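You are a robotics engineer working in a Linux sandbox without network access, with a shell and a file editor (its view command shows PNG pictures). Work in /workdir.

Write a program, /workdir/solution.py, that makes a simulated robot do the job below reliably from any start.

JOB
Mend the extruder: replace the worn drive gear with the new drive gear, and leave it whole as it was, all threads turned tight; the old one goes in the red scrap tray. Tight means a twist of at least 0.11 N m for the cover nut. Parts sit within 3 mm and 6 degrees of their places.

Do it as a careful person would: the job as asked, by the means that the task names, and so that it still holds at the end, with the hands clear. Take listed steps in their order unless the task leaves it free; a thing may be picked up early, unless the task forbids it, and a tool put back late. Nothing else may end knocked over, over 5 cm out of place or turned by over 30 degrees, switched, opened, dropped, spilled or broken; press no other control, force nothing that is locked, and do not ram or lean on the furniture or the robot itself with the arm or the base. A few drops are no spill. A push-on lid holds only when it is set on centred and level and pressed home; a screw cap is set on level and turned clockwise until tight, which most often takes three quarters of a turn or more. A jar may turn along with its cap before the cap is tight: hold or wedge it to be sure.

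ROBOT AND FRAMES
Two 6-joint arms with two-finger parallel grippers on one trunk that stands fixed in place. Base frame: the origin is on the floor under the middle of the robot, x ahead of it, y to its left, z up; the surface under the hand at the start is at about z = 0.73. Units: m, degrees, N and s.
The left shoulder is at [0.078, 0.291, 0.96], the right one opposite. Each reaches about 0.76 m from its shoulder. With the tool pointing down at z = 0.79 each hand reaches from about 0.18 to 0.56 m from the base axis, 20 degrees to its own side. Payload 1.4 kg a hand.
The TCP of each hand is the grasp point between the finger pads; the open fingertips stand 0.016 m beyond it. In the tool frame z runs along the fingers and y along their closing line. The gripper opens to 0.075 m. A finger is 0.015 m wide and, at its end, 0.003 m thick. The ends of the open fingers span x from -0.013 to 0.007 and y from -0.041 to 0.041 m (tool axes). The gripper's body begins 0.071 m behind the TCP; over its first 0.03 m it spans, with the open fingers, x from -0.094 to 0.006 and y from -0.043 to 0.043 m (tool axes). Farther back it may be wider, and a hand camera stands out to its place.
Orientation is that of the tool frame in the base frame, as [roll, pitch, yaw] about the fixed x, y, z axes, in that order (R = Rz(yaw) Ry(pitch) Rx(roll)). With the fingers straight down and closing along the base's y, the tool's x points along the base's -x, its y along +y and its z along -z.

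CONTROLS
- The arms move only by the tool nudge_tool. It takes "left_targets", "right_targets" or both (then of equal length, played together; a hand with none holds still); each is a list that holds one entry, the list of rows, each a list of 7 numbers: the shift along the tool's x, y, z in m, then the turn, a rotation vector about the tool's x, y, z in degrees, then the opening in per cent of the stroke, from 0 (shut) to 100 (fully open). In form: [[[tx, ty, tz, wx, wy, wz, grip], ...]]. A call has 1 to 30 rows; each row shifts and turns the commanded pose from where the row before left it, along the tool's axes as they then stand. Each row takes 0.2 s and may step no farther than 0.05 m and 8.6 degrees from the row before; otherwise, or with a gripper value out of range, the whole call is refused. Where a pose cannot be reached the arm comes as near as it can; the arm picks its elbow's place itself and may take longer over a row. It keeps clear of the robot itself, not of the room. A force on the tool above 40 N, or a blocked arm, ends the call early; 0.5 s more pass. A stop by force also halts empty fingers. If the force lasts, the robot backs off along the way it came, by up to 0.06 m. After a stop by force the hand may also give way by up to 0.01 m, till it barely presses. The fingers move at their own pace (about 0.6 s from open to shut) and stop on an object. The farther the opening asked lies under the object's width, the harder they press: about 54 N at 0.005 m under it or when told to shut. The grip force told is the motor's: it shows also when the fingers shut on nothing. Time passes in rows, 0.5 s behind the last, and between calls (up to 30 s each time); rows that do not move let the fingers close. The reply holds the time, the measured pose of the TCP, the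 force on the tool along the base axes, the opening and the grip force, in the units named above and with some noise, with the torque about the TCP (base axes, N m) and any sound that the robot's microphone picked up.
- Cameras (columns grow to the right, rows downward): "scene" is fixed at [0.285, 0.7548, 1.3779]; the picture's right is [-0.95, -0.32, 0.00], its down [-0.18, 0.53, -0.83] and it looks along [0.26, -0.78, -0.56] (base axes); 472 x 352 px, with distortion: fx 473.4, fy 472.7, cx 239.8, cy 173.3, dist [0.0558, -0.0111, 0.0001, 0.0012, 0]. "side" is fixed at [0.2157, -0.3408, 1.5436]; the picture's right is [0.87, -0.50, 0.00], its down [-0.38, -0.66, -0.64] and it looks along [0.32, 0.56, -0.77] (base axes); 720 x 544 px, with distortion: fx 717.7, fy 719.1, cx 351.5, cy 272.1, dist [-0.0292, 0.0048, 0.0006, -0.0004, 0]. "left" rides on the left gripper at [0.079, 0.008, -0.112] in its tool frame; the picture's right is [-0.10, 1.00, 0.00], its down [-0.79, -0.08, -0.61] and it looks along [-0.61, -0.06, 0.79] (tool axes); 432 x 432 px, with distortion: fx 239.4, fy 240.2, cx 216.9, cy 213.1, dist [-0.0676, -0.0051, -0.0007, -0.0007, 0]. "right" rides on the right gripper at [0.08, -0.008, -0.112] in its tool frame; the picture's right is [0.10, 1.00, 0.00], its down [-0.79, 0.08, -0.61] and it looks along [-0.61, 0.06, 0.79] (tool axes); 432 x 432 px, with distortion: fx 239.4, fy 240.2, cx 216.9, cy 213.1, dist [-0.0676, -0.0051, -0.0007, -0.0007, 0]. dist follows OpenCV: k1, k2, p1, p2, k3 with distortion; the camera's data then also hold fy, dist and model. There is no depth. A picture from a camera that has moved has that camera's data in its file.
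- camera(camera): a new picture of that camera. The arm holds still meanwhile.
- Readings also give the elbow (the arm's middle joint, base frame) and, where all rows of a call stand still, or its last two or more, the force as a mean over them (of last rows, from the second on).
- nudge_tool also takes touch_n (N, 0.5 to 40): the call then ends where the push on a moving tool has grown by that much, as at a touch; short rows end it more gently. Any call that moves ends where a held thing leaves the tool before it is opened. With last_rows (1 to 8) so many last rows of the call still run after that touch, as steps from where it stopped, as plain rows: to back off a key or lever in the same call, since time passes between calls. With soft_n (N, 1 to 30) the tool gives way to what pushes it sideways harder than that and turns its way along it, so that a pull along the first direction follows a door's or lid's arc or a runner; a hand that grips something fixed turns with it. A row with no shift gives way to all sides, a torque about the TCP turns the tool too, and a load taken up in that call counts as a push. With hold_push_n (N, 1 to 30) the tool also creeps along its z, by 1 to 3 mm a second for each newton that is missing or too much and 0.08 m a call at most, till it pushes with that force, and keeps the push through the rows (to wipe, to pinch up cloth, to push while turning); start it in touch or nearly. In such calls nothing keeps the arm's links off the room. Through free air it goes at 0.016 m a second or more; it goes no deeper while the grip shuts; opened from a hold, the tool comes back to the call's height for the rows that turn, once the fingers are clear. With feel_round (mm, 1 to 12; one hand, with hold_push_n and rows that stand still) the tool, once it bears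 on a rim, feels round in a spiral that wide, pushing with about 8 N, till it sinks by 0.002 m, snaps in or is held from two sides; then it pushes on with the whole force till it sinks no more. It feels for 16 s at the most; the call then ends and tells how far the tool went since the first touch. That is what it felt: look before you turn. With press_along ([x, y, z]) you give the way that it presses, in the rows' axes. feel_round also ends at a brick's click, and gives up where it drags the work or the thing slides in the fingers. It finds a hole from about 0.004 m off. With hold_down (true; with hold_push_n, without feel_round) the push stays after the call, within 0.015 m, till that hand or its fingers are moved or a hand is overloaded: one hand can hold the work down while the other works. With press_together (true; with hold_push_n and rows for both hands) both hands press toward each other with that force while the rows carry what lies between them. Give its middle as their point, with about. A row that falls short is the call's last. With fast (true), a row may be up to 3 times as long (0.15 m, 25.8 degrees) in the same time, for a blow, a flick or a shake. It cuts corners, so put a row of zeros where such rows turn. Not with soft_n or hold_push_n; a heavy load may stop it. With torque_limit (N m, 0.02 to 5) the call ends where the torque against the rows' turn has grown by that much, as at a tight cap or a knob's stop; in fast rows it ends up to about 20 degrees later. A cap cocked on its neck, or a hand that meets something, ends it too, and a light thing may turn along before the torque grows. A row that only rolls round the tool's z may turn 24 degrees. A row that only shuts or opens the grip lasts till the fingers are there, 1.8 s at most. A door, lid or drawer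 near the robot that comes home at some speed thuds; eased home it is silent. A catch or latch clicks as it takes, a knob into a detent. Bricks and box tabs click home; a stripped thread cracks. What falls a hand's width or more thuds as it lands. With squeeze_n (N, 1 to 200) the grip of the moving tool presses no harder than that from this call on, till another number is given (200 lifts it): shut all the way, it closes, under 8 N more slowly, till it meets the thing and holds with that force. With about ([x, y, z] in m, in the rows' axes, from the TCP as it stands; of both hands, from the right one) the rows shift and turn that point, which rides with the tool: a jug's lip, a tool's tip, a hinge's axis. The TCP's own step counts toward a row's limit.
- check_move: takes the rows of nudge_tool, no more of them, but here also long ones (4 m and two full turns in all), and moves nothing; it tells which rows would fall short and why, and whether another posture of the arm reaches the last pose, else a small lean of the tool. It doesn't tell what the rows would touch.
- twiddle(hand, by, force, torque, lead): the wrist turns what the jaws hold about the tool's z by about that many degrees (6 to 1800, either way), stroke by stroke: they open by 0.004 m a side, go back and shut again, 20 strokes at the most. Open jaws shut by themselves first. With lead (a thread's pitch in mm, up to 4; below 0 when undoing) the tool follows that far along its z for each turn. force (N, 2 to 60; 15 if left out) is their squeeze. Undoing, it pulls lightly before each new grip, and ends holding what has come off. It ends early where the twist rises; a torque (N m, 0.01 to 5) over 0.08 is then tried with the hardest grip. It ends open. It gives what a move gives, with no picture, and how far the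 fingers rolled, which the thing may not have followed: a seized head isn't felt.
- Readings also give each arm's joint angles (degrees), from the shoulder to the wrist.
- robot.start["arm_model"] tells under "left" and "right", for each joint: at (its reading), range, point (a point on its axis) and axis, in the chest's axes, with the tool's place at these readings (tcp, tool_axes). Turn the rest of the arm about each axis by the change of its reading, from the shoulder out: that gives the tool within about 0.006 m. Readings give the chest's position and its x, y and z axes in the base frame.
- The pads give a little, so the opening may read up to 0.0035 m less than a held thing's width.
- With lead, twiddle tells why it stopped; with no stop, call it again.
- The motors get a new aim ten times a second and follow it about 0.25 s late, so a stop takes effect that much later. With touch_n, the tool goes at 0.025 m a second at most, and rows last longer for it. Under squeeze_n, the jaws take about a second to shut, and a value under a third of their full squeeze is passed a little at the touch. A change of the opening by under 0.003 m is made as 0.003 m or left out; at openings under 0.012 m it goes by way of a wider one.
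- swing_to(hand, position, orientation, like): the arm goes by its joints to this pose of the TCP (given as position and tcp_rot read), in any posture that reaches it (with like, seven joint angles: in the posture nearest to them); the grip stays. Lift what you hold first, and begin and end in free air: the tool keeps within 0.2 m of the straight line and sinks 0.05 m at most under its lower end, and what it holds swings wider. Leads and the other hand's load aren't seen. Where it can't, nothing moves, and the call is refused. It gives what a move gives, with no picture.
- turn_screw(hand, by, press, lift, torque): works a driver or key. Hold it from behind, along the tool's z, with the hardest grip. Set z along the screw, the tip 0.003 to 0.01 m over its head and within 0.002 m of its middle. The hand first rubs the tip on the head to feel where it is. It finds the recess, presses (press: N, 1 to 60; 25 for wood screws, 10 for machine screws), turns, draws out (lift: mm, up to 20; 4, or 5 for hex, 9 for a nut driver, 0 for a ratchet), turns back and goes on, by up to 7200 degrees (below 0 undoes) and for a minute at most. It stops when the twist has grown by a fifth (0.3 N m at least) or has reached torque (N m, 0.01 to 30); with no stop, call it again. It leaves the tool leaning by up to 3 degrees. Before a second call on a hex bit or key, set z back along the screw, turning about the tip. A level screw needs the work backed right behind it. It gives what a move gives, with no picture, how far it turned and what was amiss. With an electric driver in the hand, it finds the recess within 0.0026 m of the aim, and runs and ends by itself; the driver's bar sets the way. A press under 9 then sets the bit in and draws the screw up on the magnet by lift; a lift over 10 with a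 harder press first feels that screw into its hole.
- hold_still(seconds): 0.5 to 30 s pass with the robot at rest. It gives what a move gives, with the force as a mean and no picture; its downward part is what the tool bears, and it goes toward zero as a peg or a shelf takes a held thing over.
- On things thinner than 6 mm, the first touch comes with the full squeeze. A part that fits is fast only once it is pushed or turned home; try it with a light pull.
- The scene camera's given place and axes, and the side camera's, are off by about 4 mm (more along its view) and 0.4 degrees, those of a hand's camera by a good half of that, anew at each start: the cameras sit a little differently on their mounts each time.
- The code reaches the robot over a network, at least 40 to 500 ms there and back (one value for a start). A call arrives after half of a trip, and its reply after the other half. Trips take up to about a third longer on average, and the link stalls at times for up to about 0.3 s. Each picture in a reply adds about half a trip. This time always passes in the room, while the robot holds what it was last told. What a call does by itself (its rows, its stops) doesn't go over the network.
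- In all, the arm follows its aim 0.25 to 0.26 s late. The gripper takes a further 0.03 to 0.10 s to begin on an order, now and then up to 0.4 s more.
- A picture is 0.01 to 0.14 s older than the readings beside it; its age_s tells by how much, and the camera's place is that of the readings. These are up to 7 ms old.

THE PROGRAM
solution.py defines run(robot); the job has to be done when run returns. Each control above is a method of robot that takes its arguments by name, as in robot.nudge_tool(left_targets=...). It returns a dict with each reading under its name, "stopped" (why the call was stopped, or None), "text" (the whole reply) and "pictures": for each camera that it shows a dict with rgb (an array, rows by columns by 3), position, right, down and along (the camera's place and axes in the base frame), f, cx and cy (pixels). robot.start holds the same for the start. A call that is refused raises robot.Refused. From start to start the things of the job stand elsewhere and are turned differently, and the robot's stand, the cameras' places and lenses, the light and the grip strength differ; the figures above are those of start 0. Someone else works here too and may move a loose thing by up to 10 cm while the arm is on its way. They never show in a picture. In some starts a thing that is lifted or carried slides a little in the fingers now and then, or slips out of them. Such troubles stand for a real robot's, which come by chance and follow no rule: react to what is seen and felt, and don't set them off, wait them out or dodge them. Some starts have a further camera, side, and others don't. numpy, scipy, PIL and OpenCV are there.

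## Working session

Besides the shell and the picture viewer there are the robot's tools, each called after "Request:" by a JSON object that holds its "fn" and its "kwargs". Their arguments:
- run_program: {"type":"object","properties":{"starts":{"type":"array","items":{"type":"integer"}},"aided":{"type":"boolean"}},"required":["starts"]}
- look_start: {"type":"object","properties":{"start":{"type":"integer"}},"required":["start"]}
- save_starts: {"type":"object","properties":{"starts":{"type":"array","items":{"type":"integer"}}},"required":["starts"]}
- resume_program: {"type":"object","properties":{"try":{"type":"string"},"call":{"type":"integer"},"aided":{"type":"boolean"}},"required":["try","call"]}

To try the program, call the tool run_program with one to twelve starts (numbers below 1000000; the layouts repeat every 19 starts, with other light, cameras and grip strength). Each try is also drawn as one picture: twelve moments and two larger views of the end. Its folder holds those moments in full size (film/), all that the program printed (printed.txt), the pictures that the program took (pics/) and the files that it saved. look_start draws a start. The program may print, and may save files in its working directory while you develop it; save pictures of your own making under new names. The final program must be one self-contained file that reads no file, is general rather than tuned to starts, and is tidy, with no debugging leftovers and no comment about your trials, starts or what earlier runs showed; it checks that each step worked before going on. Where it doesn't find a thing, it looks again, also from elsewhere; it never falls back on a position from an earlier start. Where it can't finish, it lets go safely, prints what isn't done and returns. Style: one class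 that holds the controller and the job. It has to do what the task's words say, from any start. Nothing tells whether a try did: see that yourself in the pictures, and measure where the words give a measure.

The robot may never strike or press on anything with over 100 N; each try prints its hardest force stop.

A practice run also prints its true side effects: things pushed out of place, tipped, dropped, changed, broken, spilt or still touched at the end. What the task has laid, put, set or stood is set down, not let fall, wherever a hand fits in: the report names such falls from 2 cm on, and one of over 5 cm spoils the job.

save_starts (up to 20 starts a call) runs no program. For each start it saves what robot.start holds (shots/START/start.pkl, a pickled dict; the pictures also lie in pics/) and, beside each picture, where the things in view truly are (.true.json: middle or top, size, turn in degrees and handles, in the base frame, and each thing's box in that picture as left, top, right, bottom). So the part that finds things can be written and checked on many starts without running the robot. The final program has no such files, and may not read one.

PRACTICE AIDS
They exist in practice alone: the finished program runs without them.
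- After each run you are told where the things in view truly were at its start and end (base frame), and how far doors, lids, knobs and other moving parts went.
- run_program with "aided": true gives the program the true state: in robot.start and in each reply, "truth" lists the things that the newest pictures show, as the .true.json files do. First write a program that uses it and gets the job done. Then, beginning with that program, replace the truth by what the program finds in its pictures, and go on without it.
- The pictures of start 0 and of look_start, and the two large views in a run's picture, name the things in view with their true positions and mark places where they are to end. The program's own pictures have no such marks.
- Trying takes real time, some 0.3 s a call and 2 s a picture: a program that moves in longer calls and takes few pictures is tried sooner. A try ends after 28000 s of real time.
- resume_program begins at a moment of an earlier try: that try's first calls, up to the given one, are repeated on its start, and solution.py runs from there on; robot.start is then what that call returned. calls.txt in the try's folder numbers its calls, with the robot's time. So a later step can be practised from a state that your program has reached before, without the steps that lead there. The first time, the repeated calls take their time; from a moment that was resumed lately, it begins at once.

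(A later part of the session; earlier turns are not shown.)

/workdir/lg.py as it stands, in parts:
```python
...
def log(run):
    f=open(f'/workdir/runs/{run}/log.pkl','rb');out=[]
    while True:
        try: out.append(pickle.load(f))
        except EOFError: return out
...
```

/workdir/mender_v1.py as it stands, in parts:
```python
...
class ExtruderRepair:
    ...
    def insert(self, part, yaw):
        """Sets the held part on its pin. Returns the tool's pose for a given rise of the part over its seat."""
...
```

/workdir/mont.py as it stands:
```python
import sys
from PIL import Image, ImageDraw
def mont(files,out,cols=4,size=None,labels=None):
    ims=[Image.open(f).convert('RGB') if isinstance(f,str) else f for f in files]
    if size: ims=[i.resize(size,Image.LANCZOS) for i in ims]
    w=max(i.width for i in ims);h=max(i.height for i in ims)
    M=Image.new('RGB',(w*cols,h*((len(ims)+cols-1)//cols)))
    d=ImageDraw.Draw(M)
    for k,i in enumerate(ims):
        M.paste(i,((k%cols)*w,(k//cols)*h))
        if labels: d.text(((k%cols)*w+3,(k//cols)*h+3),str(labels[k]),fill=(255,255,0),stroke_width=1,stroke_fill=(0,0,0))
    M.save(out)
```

```bash
cd /workdir && cat harness.py build.py sm.py tr.sh F.sed ed.py lg.py v1.py v2.py; ls runs
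```

```text
"development harness: tracing, logging, checkpoints"
import pickle,os,sys,time,traceback
import numpy as np
import mender
from mender import *
np.set_printoptions(precision=1,suppress=True,linewidth=220)
class Tap:
    def __init__(s,robot): s.r=robot;s.n=0;s.start=robot.start;s.Refused=robot.Refused;s.f=open('log.pkl','wb');s.truth={};s.pending=None
    def flush(s):
        if s.pending:
            n,k,kw,r=s.pending
            r=dict(r);r['pictures']={c:{a:b for a,b in p.items() if a not in ('edges',*COLOURS)} for c,p in r.get('pictures',{}).items()}
            pickle.dump((n,k,kw,r),s.f);s.f.flush();s.pending=None
    def __getattr__(s,k):
        f=getattr(s.r,k)
        def g(**kw):
            s.flush();r=f(**kw);s.n+=1;s.pending=(s.n,k,kw,r)
            if k=='camera': s.truth=r.get('truth') or []
            odd=[l for l in r['text'].split('\n') if l and not l.startswith(('left_','right_','chest','clock','left joints','right joints','truth'))]
            if k!='camera' and (odd or r['stopped']): print('      !',s.n,r['stopped'],' | '.join(odd)[:300])
            return r
        return g
def short(j,x):
    if isinstance(x,SimpleNamespace): return getattr(x,'name','tray')
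    if isinstance(x,dict): return 'pic'
    if isinstance(x,np.ndarray) and x.shape==(4,4):
        T=x if j.extruder is None or x[2,3]<400 else inv(j.extruder)@x
        return '<%.1f %.1f %.1f y%.0f t%.0f>'%(*T[:3,3],yaw_of(T),min(tilt_of(T),180-tilt_of(T)))
    if isinstance(x,(tuple,list)): return '('+','.join(short(j,y) for y in x[:6])+')'
    if isinstance(x,(float,np.floating)): return '%.2f'%x
    if callable(x): return 'fn'
    return str(x)
DEPTH=[0]
def state(j):
    r=j.last;s=short(j,j.tool())+' w%.1f g%.0f'%(r['left_width']*1e3,r['left_gripper_force'])+' F'+str(np.array(r['left_ft_force']))+' Mz%.2f'%r['left_moment'][2]
    if j.holding:
        p=j.holding;s+=' part'+short(j,j.tool()@p.held)+' held'+str(p.held[:3,3])+' q%.2f'%p.quality
    return s
NAMES={'feed wheel':'feed wheel','cover':'extruder cover','worn gear':'worn drive gear','new gear':'new drive gear'}
def true_of(j,part):
    T=j.robot.truth;body=[t for t in T if t['name']=='extruder body']
    c=[t for t in T if t['name']==NAMES.get(part.name,'cover nut') and 'centre' in t]
    if not c: return ''
    me=(j.tool()@part.held if part.place=='hand' else part.pose if part.pose is not None else np.eye(4))[:3,3]
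    t=min(c,key=lambda t:np.linalg.norm(np.array(t['centre'])*1e3-me))
    return ' TRUE %s y%.0f t%.0f'%(np.array(t['centre'])*1e3,t['yaw'],t['tilt'])+(' body %s t%.0f'%(np.array(body[0]['centre'])*1e3,body[0]['tilt']) if body else '')
def trace(cls,name,enter=False,extra=None):
    f=getattr(cls,name)
    def g(j,*a,**k):
        head=lambda:'%4d %4.0f '%(j.robot.n,j.last['clock'])+' '*DEPTH[0]+name+'('+','.join(short(j,x) for x in a if not isinstance(x,list))+')'
        if enter: print(head())
        DEPTH[0]+=1
        try: r=f(j,*a,**k)
        finally: DEPTH[0]-=1
        if not enter or r is not None and not callable(r): print(head(),'->',short(j,r) if r is not None else '',extra(j,a,r) if extra else '')
        return r
    setattr(cls,name,g)
def mark(j,name):
    st={k:v for k,v in j.__dict__.items() if k!='robot'};st['_n']=j.robot.n;pickle.dump(st,open(f'ck_{j.robot.n}.pkl','wb'));print('MARK',name,'call',j.robot.n)
def checkpoint(cls,name):
    f=getattr(cls,name)
    def g(j,part,*a):
        mark(j,name+' '+short(j,part));return f(j,part,*a)
    setattr(cls,name,g)
def note(j,a,r):
    p=a[0];p.setdefault('fits',[]).append(('extruder',r,j.path_shapes,[(q.name,q.place) for q in j.parts]));return ''
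def note_load(j,a,r):
    a[0].setdefault('fits',[]).append(('load',inv(j.mount)@a[1].held,a[1].shapes,a[1].quality));return 'held'+str(a[1].held[:3,3])+' raw'+str((j.mount@[f for f in a[0]['fits'] if f[0]=='raw'][-1][1])[:3,3])+' q%.2f'%a[1].quality
def note_loose(j,a,r):
    if a[1].pose is None: return 'q%.2f'%a[1].quality
    a[0].setdefault('fits',[]).append(('loose',inv(a[0]['eye'])@a[1].pose,a[1].shapes,a[1].quality));return str(carry(a[1].pose,a[1].shapes[0][1]))+short(j,a[1].pose)+' q%.2f'%a[1].quality+true_of(j,a[1])
def note_fit(f):
    def g(j,picture,*a,**k):
        r=f(j,picture,*a,**k);picture.setdefault('fits',[]).append(('raw',r[0],a[1].shapes,r[1]));return r
    return g
def instrument(X):
    X.fit_part=note_fit(X.fit_part)
    S=lambda j,a,r:state(j)
    for n in('survey','take_off','scrap','put_on','calibrate','park','fetch','pick_up','tip_over','unscrew','lift_off','offer','drive_home','catch_thread','screw_down','tighten','pull','set_down','let_go','reach_seat','find','inspect','press_home','slide_home','withdraw','find_extruder'):
        if hasattr(X,n): trace(X,n,True)
    for n in('travel','settle','glide','stroke','close_on'): trace(X,n,extra=S)
    trace(X,'sight',extra=lambda j,a,r:state(j)+' rest'+str(j.rest*[1,1,1,57.3,57.3,57.3])+(true_of(j,j.holding) if j.holding else ''))
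    trace(X,'measure_extruder',extra=note);trace(X,'follow_load',extra=note_load);trace(X,'measure_loose',extra=note_loose)
    trace(X,'spot_tray',extra=lambda j,a,r:(str(r.pose[:3,3])+str(r.half*2)) if r else '')
    trace(X,'rescale',extra=lambda j,a,r:'size %.2f'%a[0].shapes[0][2][0])
    for n in('spot_extruder','spot_coloured','spot_steel','sees_scrap'): trace(X,n)
    trace(X,'choose_spot',extra=lambda j,a,r:str(a[1].spot)+' E'+str(j.extruder[:3,3])+' off'+str(np.degrees(j.offsets))+str(j.fingers[:3,3]))
    f=X.do
    def do(j,step,part):
        mark(j,step+' '+short(j,part));return f(j,step,part)
    X.do=do
def upgrade(j):
    if hasattr(j,'doubt'): return
    j.doubt=1.0
    for p in j.parts:
        p.entry-=p.seat[2,3];p.sized=True;p.rise=THREAD_LENGTH if p in j.nuts and p.place!='seat' else 0.0
        if p in (j.gear,j.worn): p.shapes=GEAR
    j.wheel.shapes=WHEEL
    for p in j.parts: p.colour=p.colour or 'steel'
    l,w=j.tray.shape[2][:2]*2;j.tray.half=np.array([l,w])/2
    j.tray.walls=[wall for k in (-1, 1) for wall in (box((k * (l / 2 - 3), 0, 11), (6, w, 22)),box((0, k * (w / 2 - 3), 11), (l, 6, 22)))]
def go(robot,resume=None,main=None):
    out=sys.stdout;sys.stdout=open('trace.txt','w',buffering=1)
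    X=ExtruderRepair;instrument(X);t=Tap(robot)
    if resume is None: j=X(t);print('mount',gap(j.mount,j.given_mount)*[1,1,1,57.3,57.3,57.3])
    else:
        j=X.__new__(X);st=pickle.load(open('/workdir/runs/'+resume,'rb'));j.__dict__.update(st);j.robot=t;t.n=st['_n'];upgrade(j)
    try: (main or X.run)(j)
    except Exception: traceback.print_exc(file=sys.stdout)
    t.flush();print('cpu',time.process_time(),'clock',j.last['clock']);sys.stdout=out
    print(''.join(l for l in open('trace.txt') if l.startswith(('Trying','Stopped','The ','Traceback','cpu'))))
"build.py [resume checkpoint] [main file]: solution.py = mender + harness"
import sys
m=open('/workdir/mender.py').read();h=open('/workdir/harness.py').read()
m=m[:m.index('\ndef run(robot):')]
h=h.replace('import mender\n','').replace('from mender import *\n','')
ck=repr(sys.argv[1]) if len(sys.argv)>1 and sys.argv[1]!='-' else 'None'
main=open(sys.argv[2]).read() if len(sys.argv)>2 else 'main=None\n'
open('/workdir/solution.py','w').write(m+'\n'+h+'\n'+main+f'\ndef run(robot):\n    go(robot,{ck},main)\n')
"summary of runs: per step time, counts"
import sys,re,glob,collections
for d in sorted(glob.glob('/workdir/runs/'+sys.argv[1]+'_start*'),key=lambda s:int(s.split('start')[-1])):
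    import os
    f=d+'/trace.txt' if os.path.exists(d+'/trace.txt') else d+'/printed.txt'
    L=open(f).read().split('\n');out=[];cur=None
    for l in L:
        if l.startswith('MARK'):
            w=l.split();cur=dict(name=w[1][:1]+':'+(''.join(x[0] for x in w[2:-2]) if w[2]!='None' else ''),call=w[-1],c=collections.Counter(),t=None,ev=[]);out.append(cur);continue
        if cur is None: continue
        m=re.match(r'\s*(\d+)\s+(\d+)\s+(\w+)\((.*)',l)
        if m:
            if cur['t'] is None: cur['t']=int(m[2])
            cur['e']=int(m[2])
            if '->' not in l or m[3] in('stroke','close_on'): cur['c'][m[3]]+=1
        elif l.startswith(('Trying','Stopped','The hand','Traceback')): cur['ev'].append(l[:70])
        elif l.strip().startswith('!') and not any(k in l for k in('torque grew','heard: snap')): cur['ev'].append(l.strip()[:60])
    s=d.split('/')[-1]+' '
    for c in out:
        k=c['c'];x=''.join(f' {a}{k[n]}' for n,a,lim in(('offer','of',1),('pull','pl',1),('stroke','st',0),('inspect','in',0),('tip_over','tip',0),('tighten','ti',1),('calibrate','cal',1),('find_extruder','FE',0)) if k[n]>lim)
        s+=f"[{c['name']}@{c['call']} {c.get('e',0)-(c['t'] or 0)}s{x}{' '+' | '.join(c['ev']) if c['ev'] else ''}] "
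    print(s)
#!/bin/bash
# tr.sh run from to
awk -v a=${2:-0} -v b=${3:-99999} '{n=($1=="!")?$2:($1=="MARK")?$NF:$1; if(n+0>=a&&n+0<=b)print}' /workdir/runs/$1/trace.txt | grep -v 'measure_extruder(pic,12.*,0\.[5-9].) *$' | awk '{if($3~/^travel/&&p~/settle/){print}else{if(p!="")print p; if($3~/^settle/){p=$0;next}else print}; p=""}' | cut -c1-${W:-215} | sed 's/  */ /g'
s/rest\[[^]]*\]//; s/F\[[^]]*\]//; s/ Mz[-0-9.]*//; s/body \[.*//
class Ed:
    def __init__(s,f='/workdir/mender.py'): s.f=f;s.s=open(f).read()
    def rep(s,a,b,n=1):
        assert s.s.count(a)==n,(a,s.s.count(a));s.s=s.s.replace(a,b)
    def between(s,a,b,new):
        assert s.s.count(a)==1,(a,s.s.count(a));i=s.s.index(a);k=s.s.index(b,i+1);s.s=s.s[:i]+new+s.s[k:]
    def save(s): compile(s.s,s.f,'exec');open(s.f,'w').write(s.s)
import pickle,glob,numpy as np,cv2
from types import SimpleNamespace
from mender import *
from PIL import Image,ImageDraw
from mont import mont
np.set_printoptions(precision=2,suppress=True,linewidth=200)
def log(run):
    f=open(f'/workdir/runs/{run}/log.pkl','rb');out=[]
    while True:
        try: out.append(pickle.load(f))
        except EOFError: return out
def ck(run,n=None):
    fs=sorted(glob.glob(f'/workdir/runs/{run}/ck_*.pkl'),key=lambda f:int(f.split('_')[-1][:-4]))
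    f=fs[0] if n is None else [f for f in fs if int(f.split('_')[-1][:-4])<=n][-1]
    j=ExtruderRepair.__new__(ExtruderRepair);j.__dict__.update(pickle.load(open(f,'rb')));return j
def pics(run,cam='left'):
    out=[]
    for n,k,kw,r in log(run):
        if k=='camera' and kw['camera']==cam:
            p=r['pictures'][cam];p['n']=n;p['truth']=r.get('truth');p['reply']=r;out.append(p)
    return out
def draw(j,p,items,half=(55,45),z=5,gamma=.75,c=None):
    "items: (pose in camera,shapes,colour)"
    U=[]
    for T,sh,col in items:
        P,D=j.visible_edges(T,sh,p['hand'],1.0);U.append((j.project(p,carry(T,P)),col))
    if c is None: c=np.median(U[0][0],0) if len(U[0][0]) else (216,190)
    crop=[int(c[0]-half[0]),int(c[1]-half[1]),int(c[0]+half[0]),int(c[1]+half[1])]
    im=Image.fromarray((255*(p['rgb']/255.)**gamma).astype(np.uint8)).crop(crop);im=im.resize((int(im.width*z),int(im.height*z)),Image.BICUBIC);d=ImageDraw.Draw(im)
    for u,col in U:
        for x,y in (u+.5-crop[:2])*z: d.ellipse([x-.7,y-.7,x+.7,y+.7],fill=col)
    return im.rotate(180)
def overlay(j,p,**k):
    items=[]
    for f in p.get('fits',[]):
        if f[0] in('load','loose'): items.insert(0,(f[1],f[2],'lime'))
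    e=[f for f in p.get('fits',[]) if f[0]=='extruder']
    if e:
        pl=dict(e[-1][3]);items.append((e[-1][1][0],COVER+BODY[:1] if pl['cover']=='seat' else BODY+e[-1][2],'cyan'))
    return draw(j,p,items,**k) if items else Image.fromarray(p['rgb']).rotate(180)
import sys
from lg import *
run=sys.argv[1];ns=list(map(int,sys.argv[2].split(',')));half=tuple(map(int,sys.argv[3].split(','))) if len(sys.argv)>3 else (110,100)
j=ck(run,ns[0]);P={p['n']:p for p in pics(run)}
ims=[overlay(j,P[n],half=half,z=(600 if len(ns)<=4 else 420)/half[0]/2,**({"c":tuple(map(int,sys.argv[4].split(",")))} if len(sys.argv)>4 else {})) for n in ns]
c=2 if len(ns)<=4 else 3
W=max(i.width for i in ims);H=max(i.height for i in ims);m=Image.new('RGB',(W*c,H*((len(ims)+c-1)//c)))
for k,(n,i) in enumerate(zip(ns,ims)):
    m.paste(i,(k%c*W,k//c*H));ImageDraw.Draw(m).text((k%c*W+4,k//c*H+4),str(n),fill='yellow')
m.save('pics/v.png')
"v2.py run:n,run:n ... : overlays with raw fits"
import sys
from lg import *
ims=[];half=tuple(map(int,sys.argv[2].split(','))) if len(sys.argv)>2 else (70,60)
items=[x.split(':') for x in sys.argv[1].split(',')];c=2 if len(items)<=4 else 3;cache={}
for run,n in items:
    n=int(n);j=ck(run,n)
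    if run not in cache: cache[run]={p['n']:p for p in pics(run)}
    p=cache[run][n];F=p.get('fits',[]);raw=sorted([f for f in F if f[0]=='raw'],key=lambda f:-f[3])[:1]
    it=[(f[1],f[2],'lime') for f in F if f[0] in('load','loose')]+[(f[1],f[2],'red') for f in raw]
    im=draw(j,p,it,half=half,z=1200/c/half[0]/2) if it else Image.fromarray(p['rgb']).rotate(180)
    ImageDraw.Draw(im).text((4,4),f'{run}:{n} raw q '+' '.join('%.2f'%f[3] for f in raw),fill='yellow');ims.append(im)
W=max(i.width for i in ims);H=max(i.height for i in ims);m=Image.new('RGB',(W*c,H*((len(ims)+c-1)//c)))
for k,i in enumerate(ims): m.paste(i,(k%c*W,k//c*H))
m.save('pics/v.png')
002_start0
003_start0
004_start0
005_start0
005_start7
006_start0
007_start0
008_start0
009_start0
010_start0
011_start0
012_start0
013_start0
014_start0
015_start0
016_start0
017_start0
018_start0
019_start0
020_start0
021_start0
022_start0
023_start0
024_start0
025_start0
025_start1
026_start0
026_start2
027_start2
028_start0
029_start0
030_start0
030_start1
030_start16
030_start2
030_start4
030_start6
031_start10
031_start11
031_start12
031_start13
031_start14
031_start17
031_start18
031_start3
031_start5
031_start7
031_start8
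031_start9
```

```bash
cd /workdir && python3 sm.py 031; W=230 ./tr.sh 031_start8 40 100 | sed 's/rest\[[^]]*\]//; s/body \[/b[/' | grep -v follow_load | cut -c1-220
```

```text
031_start3 [s:@0 40s] [t:fw@15 35s ! 23 None heard: pop] [t:cn1@31 95s st14] [t:cn2@59 216s pl4 st30 in2 ! 103 stopped in row 10 (left hand): the held thing left the | Trying again: the cover nut 2 is not where it should be. | ! 127 stopped in row 10 (left hand): the held thing left the | Trying again: the cover nut 2 is not where it should be.] [t:c@144 33s] [s:wg@157 54s] [p:ng@179 43s in1] [p:c@198 296s of12 in2 Trying again: the cover is not where it should be. | Stopped: the cover does not go on its pin. Not done: put on the cover,] 
031_start5 [s:@0 40s] [t:fw@15 38s ! 25 None heard: pop] [t:cn1@33 99s st14] [t:cn2@63 97s st14] [t:c@92 31s] [s:wg@104 53s] [p:ng@124 75s of3 in1] [p:c@155 32s] [p:cn1@170 118s st13] [p:cn2@215 112s st13] [p:fw@256 70s of2] 
031_start7 [s:@0 38s] [t:fw@15 32s ! 23 None heard: pop] [t:cn1@31 93s st14] [t:cn2@60 90s st14] [t:c@88 30s] [s:wg@101 65s] [p:ng@129 33s in1] [p:c@146 33s] [p:cn1@163 132s of2 pl2 st13] [p:cn2@217 145s of2 pl2 st14 ti2] [p:fw@281 52s] 
031_start8 [s:@0 43s] [t:fw@15 36s ! 23 None heard: pop] [t:cn1@30 196s pl4 st23 in1 ! 65 stopped in row 14 (left hand): the held thing left the  | Trying again: the cover nut 1 is not where it should be. | ! 72 stopped in row 10 (left hand): the held thing left the ] [t:cn2@93 156s pl2 st29] [t:c@142 36s] [s:wg@155 59s] [p:ng@177 88s of2 in1] [p:c@212 40s] [p:cn1@229 132s st14] [p:cn2@275 189s st25 in1 Trying again: the cover nut 2 is not where it should be.] [p:fw@348 67s] 
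031_start9 [s:@0 41s] [t:fw@15 34s ! 23 None heard: pop] [t:cn1@30 97s st14] [t:cn2@58 100s st14] [t:c@87 34s] [s:wg@100 54s] [p:ng@120 38s in1] [p:c@137 37s] [p:cn1@154 114s st13] [p:cn2@195 126s st14 ti2] [p:fw@242 52s] 
031_start10 [s:@0 38s] [t:fw@15 29s ! 23 None heard: pop] [t:cn1@30 94s st14] [t:cn2@60 101s st15] [t:c@92 28s] [s:wg@104 49s] [p:ng@124 48s of2 in1] [p:c@147 30s] [p:cn1@162 130s st13 in2 Trying again: the cover nut 1 is not where it should be.] [p:cn2@211 109s st14] [p:fw@254 64s of2] 
031_start11 [s:@0 38s] [t:fw@15 34s ! 25 None heard: pop] [t:cn1@32 98s st14] [t:cn2@63 103s st17] [t:c@95 32s] [s:wg@109 55s] [p:ng@133 35s in1] [p:c@150 30s] [p:cn1@165 137s st13 in2 Trying again: the cover nut 1 is not where it should be.] [p:cn2@217 114s st16] [p:fw@262 61s of2] 
031_start12 [s:@0 36s] [t:fw@15 32s ! 25 None heard: pop] [t:cn1@32 92s st14] [t:cn2@61 118s pl2 st20] [t:c@103 31s] [s:wg@117 52s] [p:ng@139 81s in2 tip1] [p:c@178 29s] [p:cn1@193 101s st13] [p:cn2@234 120s st16] [p:fw@286 44s] 
031_start13 [s:@0 37s] [t:fw@15 31s ! 23 None heard: pop] [t:cn1@31 116s pl2 st18] [t:cn2@70 129s pl2 st27] [t:c@118 31s] [s:wg@132 49s] [p:ng@154 36s in1] [p:c@173 29s] [p:cn1@188 123s of2 st14 in1 ! 196 stopped in row 6 (left hand): the held thing left the  | Trying again: the cover nut 1 is not where it should be.] [p:cn2@240 224s of3 pl3 st23 in4 ti2 ! 286 stopped in row 11 (left hand): the held thing left the | Trying again: the cover nut 2 is not where it should be.] [p:fw@341 61s of2] 
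031_start14 [s:@0 38s] [t:fw@15 32s ! 23 None heard: pop] [t:cn1@30 98s st14] [t:cn2@60 125s pl2 st25] [t:c@105 34s] [s:wg@120 57s] [p:ng@144 36s in1] [p:c@161 33s] [p:cn1@177 112s in7 Trying again: the cover nut 1 is not where it should be. | Trying again: the cover nut 1 is not where it should be. | Trying again: the cover nut 1 is not where it should be. | Trying again: the cover nut 1 is not where it should be. | Trying again: the cover nut 1 is not where it should be. | Trying again: the cover nut 1 is not where it should be. | Trying again: the cover nut 1 is not where it should be. | Trying again: the cover nut 1 is not where it should be. | Stopped: too many attempts. Not done: put on the cover nut 1, put on t] 
031_start17 [s:@0 40s] [t:fw@15 38s ! 25 None heard: pop] [t:cn1@32 99s st14] [t:cn2@61 106s st18] [t:c@94 37s] [s:wg@109 58s] [p:ng@131 59s of2 in1] [p:c@156 41s] [p:cn1@175 121s st13] [p:cn2@219 120s st17] [p:fw@265 139s in7 Trying again: the feed wheel is not where it should be. | Trying again: the feed wheel is not where it should be. | Trying again: the feed wheel is not where it should be. | Trying again: the feed wheel is not where it should be. | Trying again: the feed wheel is not where it should be. | Trying again: the feed wheel is not where it should be. | Trying again: the feed wheel is not where it should be. | Trying again: the feed wheel is not where it should be. | Stopped: too many attempts. Not done: put on the feed wheel] 
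031_start18 [s:@0 37s] [t:fw@15 30s ! 23 None heard: pop] [t:cn1@30 95s st14] [t:cn2@59 129s pl2 st24] [t:c@103 31s] [s:wg@117 49s] [p:ng@137 33s in1] [p:c@154 33s] [p:cn1@171 110s st13] [p:cn2@215 135s st20 in1 Trying again: the cover nut 2 is not where it should be.] [p:fw@273 44s] 
 40 123 stroke(cover nut 1,-105,60,5.50) -> True <-0.3 31.2 34.2 y59 t20> w21.0 g33 F[ 4.7 -1.7 1.8] Mz-0.04
 41 128 stroke(cover nut 1,-105,60,5.50) -> True <-1.5 30.7 34.5 y59 t20> w21.0 g33 F[0.4 0.1 0.3] Mz-0.05
 42 133 stroke(cover nut 1,-105,60,5.50) -> True <-2.3 31.7 33.6 y59 t20> w20.6 g33 F[-4.4 2. 0.2] Mz-0.04
 43 138 stroke(cover nut 1,-105,60,5.50) -> True <-1.1 31.3 34.8 y59 t20> w21.0 g37 F[ 2.8 -1.3 0. ] Mz-0.02
 44 143 stroke(cover nut 1,-105,60,5.50) -> True <0.9 31.3 37.6 y59 t20> w21.0 g33 F[ 4.2 -1.5 2.3] Mz0.02
 45 149 stroke(cover nut 1,-105,60,5.50) -> True <0.2 31.0 37.7 y59 t20> w21.0 g32 F[ 5.7 -3.1 3.2] Mz-0.05
 46 154 stroke(cover nut 1,-105,60,5.50) -> True <-0.4 32.9 35.5 y59 t20> w21.0 g37 F[-3.4 2.4 0.3] Mz-0.03
 47 159 stroke(cover nut 1,-105,60,5.50) -> True <-0.2 31.1 37.0 y59 t20> w21.3 g33 F[ 4.1 -1.6 2.1] Mz0.00
 48 163 stroke(cover nut 1,-105,-22.50) -> True <-1.5 35.1 36.4 y-23 t21> w21.0 g33 F[-3.9 1.8 0.1] Mz-0.05
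 49 165 close_on(cover nut 1,<0.0 35.0 12.5 y-0 t0>) -> <-1.6 35.2 36.8 y-24 t21> w21.0 g44 F[0.7 0.9 1.4] Mz-0.02
 50 165 sight(0.30) -> (pic,True) <-1.7 36.4 37.0 y-24 t20> w21.0 g44 F[0.7 0.9 1.4] Mz-0.02 
 50 165 rescale(cover nut 1,1.75) -> size 11.63
 50 165 pull(cover nut 1,9)
 51 165 sight(1) -> (pic,True) <-0.1 36.2 35.2 y-24 t20> w21.0 g44 F[0.7 0.9 1.4] Mz-0.02 part<0.5 35.5 11.2 y-8 t1> held[ 7.5 0.2 22.8] q0.63  TRUE [525. 115. 820.] y-107 t0 b[525. 8
 52 170 glide(<-1.6 35.2 45.8 y-24 t21>) -> <-1.8 35.4 37.4 y-24 t20> w21.0 g44 F[ 1.6 0.3 -2.5] Mz-0.02 part<-1.0 35.2 13.4 y-7 t0> held[ 7.5 0.2 22.8] q0.63
 53 170 sight(1) -> (pic,True) <-0.9 36.2 36.2 y-24 t20> w21.0 g44 F[ 1.6 0.3 -2.5] Mz-0.02 part<-0.1 35.6 12.1 y-8 t1> held[ 7.5 0.1 22.9] q0.62  TRUE [524. 115. 820.] y-107 t0 b[525
 54 173 glide(<-1.6 35.2 36.8 y-24 t21>) -> <-1.6 35.7 36.6 y-24 t21> w21.0 g45 F[-1.2 0.4 0.7] Mz0.00 part<-0.7 35.4 12.6 y-7 t0> held[ 7.5 0.1 22.9] q0.62
 54 173 pull(cover nut 1,9) -> False 
 55 177 stroke(cover nut 1,-105,60,12) -> True <0.6 31.0 38.1 y59 t20> w20.6 g55 F[ 4.6 -2.2 2.2] Mz-0.01
 56 182 stroke(cover nut 1,-105,60,12) -> True <-1.6 31.6 35.1 y59 t20> w21.0 g56 F[-2.9 0.7 0.5] Mz-0.02
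 57 188 stroke(cover nut 1,-105,60,12) -> True <-5.5 28.0 34.8 y58 t19> w20.6 g53 F[-5.5 1.2 -0.2] Mz-0.17
 58 192 stroke(cover nut 1,-105,-22.50) -> True <-8.9 37.6 36.0 y-25 t19> w20.6 g30 F[ 2.1 -0.3 2.5] Mz-0.23
 59 193 close_on(cover nut 1,<0.0 35.0 12.5 y-0 t0>) -> <-8.7 38.5 35.7 y-24 t19> w20.6 g44 F[-1.5 1.1 1.1] Mz-0.16
 60 193 sight(0.30) -> (pic,True) <-7.8 39.3 35.8 y-26 t18> w20.6 g44 F[-1.5 1.1 1.1] Mz-0.16 
 60 193 pull(cover nut 1,9)
 61 193 sight(1) -> (pic,True) <-7.5 39.4 35.4 y-26 t19> w20.6 g44 F[-1.5 1.1 1.1] Mz-0.16 part<-0.5 35.8 13.0 y-6 t0> held[-0.4 0.2 23.7] q0.68  TRUE [524. 115. 820.] y-165 t0 b[525
 62 198 glide(<-8.7 38.5 44.7 y-24 t19>) -> <-9.1 38.9 36.4 y-25 t18> w20.6 g44 F[ 0.3 -1.4 -2.6] Mz-0.16 part<-1.9 35.8 14.0 y-5 t1> held[-0.4 0.2 23.7] q0.68
 63 198 sight(1) -> (pic,True) <-7.4 39.5 35.0 y-27 t18> w20.6 g44 F[ 0.3 -1.4 -2.6] Mz-0.16 part<-0.4 35.8 12.3 y-6 t1> held[-0.5 0.2 24. ] q0.70  TRUE [524. 115. 820.] y-165 t0 b[525
 64 201 glide(<-8.7 38.5 35.7 y-24 t19>) -> <-9.4 38.6 35.8 y-25 t19> w20.6 g44 F[-1. 0.1 -0.1] Mz-0.11 part<-1.9 35.4 13.2 y-5 t1> held[-0.5 0.2 24. ] q0.70
 64 201 pull(cover nut 1,9) -> False 
 ! 65 stopped in row 14 (left hand): the held thing left the tool; the commanded pose is now the measured one stopped in row 14 (left hand): the held thing left the tool; the commanded pose is now the measured one
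 65 206 find(cover nut 1)
 65 206 inspect(cover nut 1,[538.5 114.6 812. ])
 66 210 travel(<-3.2 36.3 56.0 y-22 t20>,41,False) -> <-3.6 37.8 56.3 y-21 t20> w40.6 g0 F[ 0.1 -0.6 1. ] Mz0.02
 67 210 measure_loose(pic,cover nut 1,26,3) -> True [537.2 115.7 823.4]<-1.2 36.2 12.4 y-0 t0> q0.72 TRUE [524. 115. 820.] y-166 t0 b[525. 80. 780.] t0
 67 210 inspect(cover nut 1,[538.5 114.6 812. ]) -> True 
 67 210 take_off(cover nut 1)
 67 210 lift_off(cover nut 1)
 67 210 reach_seat(cover nut 1)
 68 217 travel(<-3.1 36.3 56.5 y-23 t20>,36) -> <-3.6 37.0 54.9 y-23 t20> w35.7 g0 F[-0.8 0.4 -0.5] Mz0.01
 69 217 sight(0.20) -> (pic,True) <-2.5 36.7 55.6 y-24 t19> w35.7 g0 F[-0.8 0.4 -0.5] Mz0.01 
 70 221 settle(<-3.1 36.3 32.5 y-23 t20>) -> True <-3.5 36.2 32.9 y-23 t20> w35.7 g0 F[-1. 0.6 0.3] Mz-0.01
 71 221 sight(0.20) -> (pic,True) <-2.9 36.3 32.9 y-23 t20> w35.7 g0 F[-1. 0.6 0.3] Mz-0.01 
 71 221 unscrew(cover nut 1)
 ! 72 stopped in row 10 (left hand): the held thing left the tool; the commanded pose is now the measured one stopped in row 10 (left hand): the held thing left the tool; the commanded pose is now the measured one
 72 226 stroke(cover nut 1,-105,-22.50) -> False <-9.8 40.2 33.9 y-23 t19> w20.6 g19 F[ 0. -1.1 0.5] Mz0.00
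 73 228 close_on(cover nut 1,<0.0 35.0 12.5 y-0 t0>) -> <-9.7 40.2 33.8 y-23 t19> w20.3 g34 F[-1.1 1. -0.2] Mz0.03
 74 228 sight(0.30) -> (pic,True) <-10.1 39.5 32.8 y-23 t19> w20.3 g34 F[-1.1 1. -0.2] Mz0.03 
 74 228 pull(cover nut 1,9)
 75 228 sight(1) -> (pic,True) <-9.5 39.4 32.1 y-23 t19> w20.3 g34 F[-1.1 1. -0.2] Mz0.03 part<-0.1 35.4 11.9 y-7 t1> held[-3.3 0.2 22.4] q0.68  TRUE [526. 116. 820.] y-167 t0 b[525.
 76 232 glide(<-9.7 40.2 42.8 y-23 t19>) -> <-9.7 41.0 36.1 y-23 t18> w20.3 g34 F[-3.4 0.8 0. ] Mz0.05 part<-0.3 37.3 15.8 y-8 t1> held[-3.3 0.2 22.4] q0.68
 77 232 sight(1) -> (pic,True) <-8.6 40.1 34.4 y-23 t18> w20.3 g34 F[-3.4 0.8 0. ] Mz0.05 part<0.3 36.2 14.2 y-8 t1> held[-3. 0.3 22.2] q0.65  TRUE [525. 115. 823.] y-168 t0 b[525. 
 78 236 glide(<-9.7 40.2 33.8 y-23 t19>) -> <-10.1 40.1 34.0 y-23 t19> w20.3 g33 F[-0.4 -0.2 -0.4] Mz0.03 part<-0.9 36.4 14.0 y-8 t0> held[-3. 0.3 22.2] q0.65
 78 236 pull(cover nut 1,9) -> False 
 79 240 stroke(cover nut 1,-105,60,12) -> True <1.1 32.7 37.7 y59 t20> w21.3 g56 F[ 5.5 -2.9 2. ] Mz0.02
 80 245 stroke(cover nut 1,-105,60,12) -> True <0.4 33.6 35.6 y60 t20> w21.3 g56 F[ 4.9 -2.1 2.6] Mz-0.03
 81 250 stroke(cover nut 1,-105,60,12) -> True <-1.0 33.9 34.7 y59 t20> w21.3 g56 F[-1.4 0.6 1. ] Mz-0.05
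 82 255 stroke(cover nut 1,-105,-22.50) -> True <-0.6 35.4 33.9 y-23 t20> w21.3 g36 F[-3.6 0.8 0.8] Mz-0.01
 83 256 close_on(cover nut 1,<0.0 35.0 12.5 y-0 t0>) -> <-0.6 35.4 34.2 y-23 t21> w21.3 g55 F[ 1.8 -0.5 1.9] Mz0.03
 84 256 sight(0.30) -> (pic,True) <-0.0 35.5 33.3 y-23 t20> w21.3 g55 F[ 1.8 -0.5 1.9] Mz0.03 
 84 256 pull(cover nut 1,9)
 85 256 sight(1) -> (pic,True) <0.3 35.6 32.9 y-23 t21> w21.3 g55 F[ 1.8 -0.5 1.9] Mz0.03 part<0.6 35.5 11.7 y-4 t0> held[ 7.1 0.4 20. ] q0.60  TRUE [525. 116. 820.] y16 t0 b[525. 80
 86 261 glide(<-0.6 35.4 43.2 y-23 t21>) -> <-0.5 35.0 42.3 y-23 t20> w21.3 g55 F[-0.7 1.1 -0.4] Mz-0.03 part<-0.1 35.2 21.1 y-4 t0> held[ 7.1 0.4 20. ] q0.60
 87 261 sight(1) -> (pic,True) <0.0 35.1 40.7 y-23 t20> w21.3 g55 F[-0.7 1.1 -0.4] Mz-0.03 part<-0.0 34.9 19.7 y-4 t1> held[ 7.3 0.3 19.8] q0.59  TRUE [525. 115. 828.] y16 t0 b[525. 
 87 261 pull(cover nut 1,9) -> True 
 87 261 park(cover nut 1)
 88 268 travel(<-159.4 61.9 -36.9 y-27 t20>) -> <-159.6 62.2 -38.6 y-27 t20> w21.3 g56 F[-0.4 -0.1 -0.1] Mz0.01 part<-159.6 62.2 -59.7 y-9 t0> held[ 7.3 0.3 19.8] q0.59
 89 268 set_down(<-159.2 61.9 -49.0 y-27 t20>)
 90 272 glide(<-159.2 61.9 -50.0 y-27 t20>,3) -> <-158.9 61.1 -48.8 y-27 t21> w21.3 g55 F[ 0.7 -0.7 0.4] Mz0.01 part<-158.9 61.0 -69.7 y-8 t0> held[ 7.4 0.2 19.6] q0.70
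 91 275 glide(<-159.2 61.9 -54.0 y-27 t20>,4) -> <-159.1 60.7 -52.0 y-27 t21> w21.3 g56 F[0.2 0. 0.7] Mz0.00 part<-159.1 60.7 -73.0 y-8 t0> held[ 7.4 0.2 19.6] q0.70
 92 278 glide(<-159.2 61.9 -58.0 y-27 t20>,4) -> <-158.6 60.2 -52.1 y-28 t21> w21.3 g55 F[-0.6 0.9 5.3] Mz0.01 part<-158.5 60.2 -73.1 y-8 t0> held[ 7.4 0.2 19.6] q0.70
 92 278 let_go(loose)
MARK take_off cover nut 2 call 93
 93 280 take_off(cover nut 2)
 93 280 lift_off(cover nut 2)
 93 280 reach_seat(cover nut 2)
 94 288 travel(<-2.9 -33.3 52.0 y-31 t20>,36) -> <-3.3 -33.4 52.3 y-31 t20> w37.1 g0 F[-0.6 0.7 -0.5] Mz0.02
 95 288 sight(0.20) -> (pic,True) <-3.2 -33.5 52.7 y-31 t20> w37.1 g0 F[-0.6 0.7 -0.5] Mz0.02 
 96 292 settle(<-2.9 -33.3 28.0 y-31 t20>) -> True <-3.1 -33.8 28.9 y-31 t20> w37.1 g0 F[ 0.9 -0.3 0.8] Mz-0.01
 97 292 sight(0.20) -> (pic,True) <-2.2 -33.5 28.9 y-31 t20> w37.1 g0 F[ 0.9 -0.3 0.8] Mz-0.01 
 97 292 unscrew(cover nut 2)
 98 296 stroke(cover nut 2,-75,15,12) -> True <-1.0 -37.1 32.7 y14 t20> w21.0 g55 F[ 2. -0.8 2.8] Mz-0.03
 99 300 stroke(cover nut 2,-75,15,5.50) -> True <-0.0 -37.1 35.1 y14 t21> w21.0 g32 F[ 0.8 -1.7 4.6] Mz0.00
 100 304 stroke(cover nut 2,-75,15,5.50) -> True <0.2 -35.5 35.9 y14 t21> w21.0 g33 F[ 4.7 -3.3 2.3] Mz-0.06
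```

```bash
cd /workdir && cat > w1.py <<'E'
import sys
from lg import *
run=sys.argv[1];a,b=int(sys.argv[2]),int(sys.argv[3])
for n,k,kw,r in log(run):
    if a<=n<=b:
        T=r.get('truth') or []
        s=' | '.join('%s %s y%.0f t%.0f'%(t['name'][-4:],np.array(t['centre'])*1e3,t['yaw'],t['tilt']) for t in T if t['name'] in('cover nut','extruder body') and 'centre' in t)
        print(n,k[:3],'M',r['left_moment'],'F',r['left_ft_force'],s)
E
python3 w1.py 031_start8 33 88; python3 - <<'E'
import sys;sys.path.insert(0,'/workdir')
from lg import *
L=log('031_start8');print(L[50][3]['truth']);print(L[56][3]['text'][:1500])
E
```

```text
33 nud M [0.0, -0.03, -0.02] F [0.3, -0.1, -0.6]  nut [525. 115. 815.] y-90 t0 |  nut [525.  45. 815.] y-90 t0 | body [525.  80. 780.] y-90 t0
[{'name': 'new drive gear', 'centre': [0.46, 0.022, 0.747], 'size': [0.015, 0.015, 0.016], 'yaw': -28.0, 'tilt': 0, 'foot_top_z': [0.739, 0.755]}, {'name': 'extruder cover', 'centre': [0.525, 0.08, 0.804], 'size': [0.09, 0.044, 0.008], 'yaw': -90.0, 'tilt': 0, 'foot_top_z': [0.8, 0.808]}, {'name': 'cover nut', 'centre': [0.525, 0.115, 0.82], 'size': [0.023, 0.023, 0.014], 'yaw': -107.0, 'tilt': 0, 'foot_top_z': [0.813, 0.827]}, {'name': 'cover nut', 'centre': [0.525, 0.045, 0.815], 'size': [0.023, 0.023, 0.014], 'yaw': -90.0, 'tilt': 0, 'foot_top_z': [0.808, 0.822]}, {'name': 'feed wheel', 'centre': [0.472, -0.039, 0.745], 'size': [0.03, 0.03, 0.013], 'yaw': -74.0, 'tilt': 0, 'foot_top_z': [0.739, 0.752]}, {'name': 'red scrap tray', 'top': [0.573, -0.078, 0.743], 'size': [0.09, 0.07], 'yaw': -132.0}, {'name': 'extruder body', 'centre': [0.525, 0.08, 0.78], 'size': [0.09, 0.066, 0.083], 'yaw': -90.0, 'tilt': 0, 'foot_top_z': [0.739, 0.822]}, {'name': 'printer repair board', 'centre': [0.535, 0.08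, 0.741], 'size': [0.56, 0.24, 0.023], 'yaw': -90.0, 'tilt': 0, 'foot_top_z': [0.73, 0.753]}, {'name': 'scrap tray', 'centre': [0.573, -0.078, 0.75], 'size': [0.1, 0.08, 0.022], 'yaw': -132.0, 'tilt': 0, 'foot_top_z': [0.739, 0.761]}, {'name': 'extruder leaflet', 'centre': [0.812, 0.053, 0.863], 'size': [0.42, 0.193, 0.265], 'yaw': -91.0, 'tilt': 0, 'foot_top_z': [0.73, 0.995]}, {'name': 'yellow bench cloth', 'centre': [0.606, -0.383, 0.749], 'corners': [[0.66, -0.312, 0.731], [0.534, -0.326, 0.731], [0.597, -0.491, 0.731], [0.703, -0.422, 0.737]], 'top_z': 0.791, 'own_corners': [[0.542, -0.316, 0.739], [0.591, -0.387, 0.73], [0.579, -0.429, 0.742], [0.66, -0.312, 0.731]], 'lies_open': 0.25}, {'name': 'pink screen cloth', 'centre': [0.605, 0.513, 0.751], 'corners': [[0.566, 0.601, 0.732], [0.545, 0.46, 0.75], [0.641, 0.447, 0.731], [0.681, 0.565, 0.75]], 'top_z': 0.796, 'own_corners': [[0.566, 0.601, 0.732], [0.589, 0.51, 0.731], [0.641, 0.447, 0.731], [0.622, 0.545, 0.78]], 'lies_open': 0.2}]
clock: 187.5
left_position: [0.519, 0.1132, 0.8358]
left_tcp_rot: [175.5, 17.8, -122.1]
left_ft_force: [-5.5, 1.2, -0.2]
left_moment: [-0.02, -0.06, -0.17]
left_width: 0.0206
left_gripper_force: 53.1
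left_joint angles: [23.4, 64.0, 0.0, 38.6, 79.3, 108.3, 82.3]
left_elbow: [0.2959, 0.1979, 1.076]
right_position: [0.2714, -0.3603, 0.9595]
right_tcp_rot: [-179.9, -0.2, 180.0]
right_ft_force: [1.1, -0.4, 0.5]
right_moment: [-0.03, 0.01, 0.0]
right_width: 0.0749
right_gripper_force: 0.1
right_joint angles: [-13.2, -1.7, 0.0, 111.0, 70.9, 90.2, -13.2]
right_elbow: [0.0719, -0.303, 1.2241]
left joints allow a turn about the tool's z of: [20.0, -30.0]
chest position: [0.0001, -0.0001, 0.9599]
chest axes: [[1.0, 0.0, 0.0], [0.0, 1.0, 0.0], [0.0, 0.0, 1.0]]Traceback (most recent call last):
  File "/workdir/w1.py", line 8, in <module>
    print(n,k[:3],'M',r['left_moment'],'F',r['left_ft_force'],s)
                      ~^^^^^^^^^^^^^^^
KeyError: 'left_moment'
```

```bash
cd /workdir && tail -40 runs/031_start8/printed.txt | cut -c1-400; ls runs/031_start8 | head -30
```

```text
Trying again: the cover nut 1 is not where it should be.
Trying again: the cover nut 2 is not where it should be.
The extruder is mended.
cpu 32.476217283 clock 1063.9

calls.txt
ck_0.pkl
ck_142.pkl
ck_15.pkl
ck_155.pkl
ck_177.pkl
ck_212.pkl
ck_229.pkl
ck_275.pkl
ck_30.pkl
ck_348.pkl
ck_93.pkl
film
film.png
log.pkl
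pics
printed.txt
solution.py
trace.txt
```

```bash
cd /workdir && cat > w1.py <<'E'
import sys
from lg import *
run=sys.argv[1];a,b=int(sys.argv[2]),int(sys.argv[3])
for n,k,kw,r in log(run):
    if a<=n<=b and k!='camera':
        T=r.get('truth') or []
        s=' | '.join('%s %s y%.0f t%.0f'%(t['name'][-4:],np.array(t['centre'])*1e3,t['yaw'],t['tilt']) for t in T if t['name'] in('cover nut','extruder body') and 'centre' in t)
        print(n,k[:3],'M',r['left_moment'],'F',r['left_ft_force'],s)
E
python3 w1.py 031_start8 33 88
```

```text
33 nud M [0.0, -0.03, -0.02] F [0.3, -0.1, -0.6]  nut [525. 115. 815.] y-90 t0 |  nut [525.  45. 815.] y-90 t0 | body [525.  80. 780.] y-90 t0
35 nud M [0.05, -0.09, -0.01] F [-4.4, 2.4, -0.3]  nut [525. 115. 816.] y69 t0 |  nut [526.  45. 816.] y-90 t0 | body [526.  80. 781.] y-90 t0
36 nud M [0.03, 0.03, -0.01] F [-0.5, 0.8, -0.5]  nut [525. 115. 817.] y-136 t1 |  nut [526.  45. 816.] y-89 t1 | body [525.  80. 781.] y-89 t1
37 nud M [-0.03, -0.06, -0.03] F [-3.1, 2.6, 0.2]  nut [525. 115. 817.] y23 t0 |  nut [526.  45. 815.] y-89 t0 | body [525.  80. 781.] y-89 t0
38 nud M [0.11, 0.07, 0.04] F [5.8, -1.7, 2.5]  nut [525. 115. 817.] y-176 t0 |  nut [525.  45. 815.] y-90 t0 | body [525.  80. 780.] y-90 t0
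39 nud M [-0.06, -0.06, -0.04] F [-4.5, 1.9, 0.4]  nut [525. 115. 817.] y-13 t0 |  nut [526.  45. 815.] y-90 t0 | body [525.  80. 781.] y-90 t0
40 nud M [-0.11, -0.08, -0.04] F [4.7, -1.7, 1.8]  nut [525. 115. 818.] y143 t1 |  nut [526.  45. 816.] y-89 t0 | body [525.  80. 781.] y-89 t0
41 nud M [-0.07, -0.01, -0.05] F [0.4, 0.1, 0.3]  nut [525. 115. 818.] y-55 t0 |  nut [526.  45. 815.] y-89 t0 | body [525.  80. 781.] y-89 t0
42 nud M [-0.07, -0.06, -0.04] F [-4.4, 2.0, 0.2]  nut [525. 115. 818.] y107 t0 |  nut [526.  45. 815.] y-89 t0 | body [525.  80. 781.] y-89 t0
43 nud M [-0.08, -0.06, -0.02] F [2.8, -1.3, 0.0]  nut [525. 115. 819.] y-93 t0 |  nut [526.  45. 815.] y-89 t0 | body [525.  80. 781.] y-89 t0
44 nud M [-0.07, -0.08, 0.02] F [4.2, -1.5, 2.3]  nut [526. 115. 819.] y72 t0 |  nut [526.  45. 815.] y-90 t0 | body [526.  80. 781.] y-90 t0
45 nud M [-0.03, 0.06, -0.05] F [5.7, -3.1, 3.2]  nut [525. 115. 819.] y-131 t0 |  nut [525.  45. 815.] y-90 t0 | body [525.  80. 780.] y-90 t0
46 nud M [-0.04, -0.08, -0.03] F [-3.4, 2.4, 0.3]  nut [525. 115. 820.] y25 t0 |  nut [526.  45. 815.] y-89 t0 | body [525.  80. 781.] y-89 t0
47 nud M [-0.05, -0.01, 0.0] F [4.1, -1.6, 2.1]  nut [525. 115. 820.] y-179 t0 |  nut [525.  45. 815.] y-90 t0 | body [525.  80. 781.] y-90 t0
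48 nud M [-0.05, -0.03, -0.05] F [-3.9, 1.8, 0.1]  nut [525. 115. 820.] y-107 t0 |  nut [525.  45. 815.] y-90 t0 | body [525.  80. 780.] y-90 t0
49 nud M [-0.09, 0.02, -0.02] F [0.7, 0.9, 1.4]  nut [525. 115. 820.] y-107 t0 |  nut [525.  45. 815.] y-90 t0 | body [525.  80. 780.] y-90 t0
52 nud M [-0.01, -0.01, -0.02] F [1.6, 0.3, -2.5]  nut [524. 115. 820.] y-107 t0 |  nut [525.  45. 815.] y-90 t0 | body [525.  80. 781.] y-90 t0
54 nud M [0.03, 0.05, 0.0] F [-1.2, 0.4, 0.7]  nut [524. 115. 820.] y-107 t0 |  nut [525.  45. 815.] y-90 t0 | body [525.  80. 781.] y-90 t0
55 nud M [0.0, 0.04, -0.01] F [4.6, -2.2, 2.2]  nut [525. 115. 820.] y54 t0 |  nut [525.  45. 815.] y-90 t0 | body [525.  80. 780.] y-90 t0
56 nud M [-0.06, 0.04, -0.02] F [-2.9, 0.7, 0.5]  nut [526. 115. 822.] y-153 t1 |  nut [525.  45. 815.] y-90 t0 | body [525.  80. 780.] y-90 t0
57 nud M [-0.02, -0.06, -0.17] F [-5.5, 1.2, -0.2]  nut [525. 116. 820.] y-166 t1 |  nut [527.  46. 816.] y-89 t1 | body [525.  80. 781.] y-89 t1
58 nud M [-0.03, 0.04, -0.23] F [2.1, -0.3, 2.5]  nut [524. 115. 820.] y-165 t0 |  nut [526.  45. 815.] y-89 t0 | body [525.  80. 780.] y-89 t0
59 nud M [0.02, -0.02, -0.16] F [-1.5, 1.1, 1.1]  nut [524. 115. 820.] y-165 t0 |  nut [526.  45. 815.] y-89 t0 | body [525.  80. 780.] y-89 t0
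62 nud M [-0.07, 0.05, -0.16] F [0.3, -1.4, -2.6]  nut [524. 115. 820.] y-165 t0 |  nut [526.  45. 815.] y-89 t0 | body [525.  80. 781.] y-89 t0
64 nud M [0.0, -0.04, -0.11] F [-1.0, 0.1, -0.1]  nut [524. 115. 820.] y-165 t0 |  nut [526.  45. 815.] y-89 t0 | body [525.  80. 780.] y-89 t0
65 nud M [-0.03, 0.0, 0.02] F [0.0, -0.3, 0.3]  nut [524. 115. 820.] y-166 t0 |  nut [525.  45. 815.] y-89 t0 | body [525.  80. 780.] y-89 t0
66 nud M [0.01, 0.07, 0.02] F [0.1, -0.6, 1.0]  nut [524. 115. 820.] y-166 t0 |  nut [525.  45. 815.] y-89 t0 | body [525.  80. 780.] y-89 t0
68 nud M [0.02, 0.01, 0.01] F [-0.8, 0.4, -0.5]  nut [524. 115. 820.] y-166 t0 |  nut [525.  45. 815.] y-89 t0 | body [525.  80. 780.] y-89 t0
70 nud M [0.01, -0.01, -0.01] F [-1.0, 0.6, 0.3]  nut [524. 115. 820.] y-166 t0 |  nut [525.  45. 815.] y-89 t0 | body [525.  80. 780.] y-89 t0
72 nud M [0.06, -0.05, 0.0] F [0.0, -1.1, 0.5]  nut [526. 116. 820.] y-167 t0 |  nut [525.  46. 816.] y-90 t0 | body [525.  80. 781.] y-90 t0
73 nud M [0.09, -0.03, 0.03] F [-1.1, 1.0, -0.2]  nut [526. 116. 820.] y-167 t0 |  nut [525.  46. 816.] y-90 t0 | body [525.  80. 781.] y-90 t0
76 nud M [0.02, 0.0, 0.05] F [-3.4, 0.8, 0.0]  nut [525. 115. 823.] y-168 t0 |  nut [525.  46. 815.] y-90 t0 | body [525.  81. 780.] y-90 t0
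78 nud M [0.02, -0.01, 0.03] F [-0.4, -0.2, -0.4]  nut [525. 116. 820.] y-168 t1 |  nut [525.  46. 815.] y-90 t0 | body [525.  81. 780.] y-90 t0
79 nud M [-0.01, 0.04, 0.02] F [5.5, -2.9, 2.0]  nut [525. 115. 820.] y-5 t1 |  nut [525.  45. 815.] y-90 t0 | body [525.  80. 780.] y-90 t0
80 nud M [0.0, 0.0, -0.03] F [4.9, -2.1, 2.6]  nut [525. 115. 820.] y147 t0 |  nut [525.  46. 815.] y-90 t0 | body [525.  81. 780.] y-90 t0
81 nud M [-0.06, -0.02, -0.05] F [-1.4, 0.6, 1.0]  nut [525. 115. 821.] y-59 t1 |  nut [525.  45. 815.] y-90 t0 | body [525.  80. 780.] y-90 t0
82 nud M [-0.06, -0.02, -0.01] F [-3.6, 0.8, 0.8]  nut [525. 116. 820.] y16 t0 |  nut [525.  45. 815.] y-90 t0 | body [525.  80. 780.] y-90 t0
83 nud M [-0.06, 0.02, 0.03] F [1.8, -0.5, 1.9]  nut [525. 116. 820.] y16 t0 |  nut [525.  45. 815.] y-90 t0 | body [525.  80. 780.] y-90 t0
86 nud M [0.01, -0.03, -0.03] F [-0.7, 1.1, -0.4]  nut [525. 115. 828.] y16 t0 |  nut [525.  45. 815.] y-90 t0 | body [525.  80. 780.] y-90 t0
88 nud M [0.03, -0.03, 0.01] F [-0.4, -0.1, -0.1]  nut [367. 139. 751.] y11 t1 |  nut [525.  45. 815.] y-90 t0 | body [525.  80. 780.] y-90 t0
```

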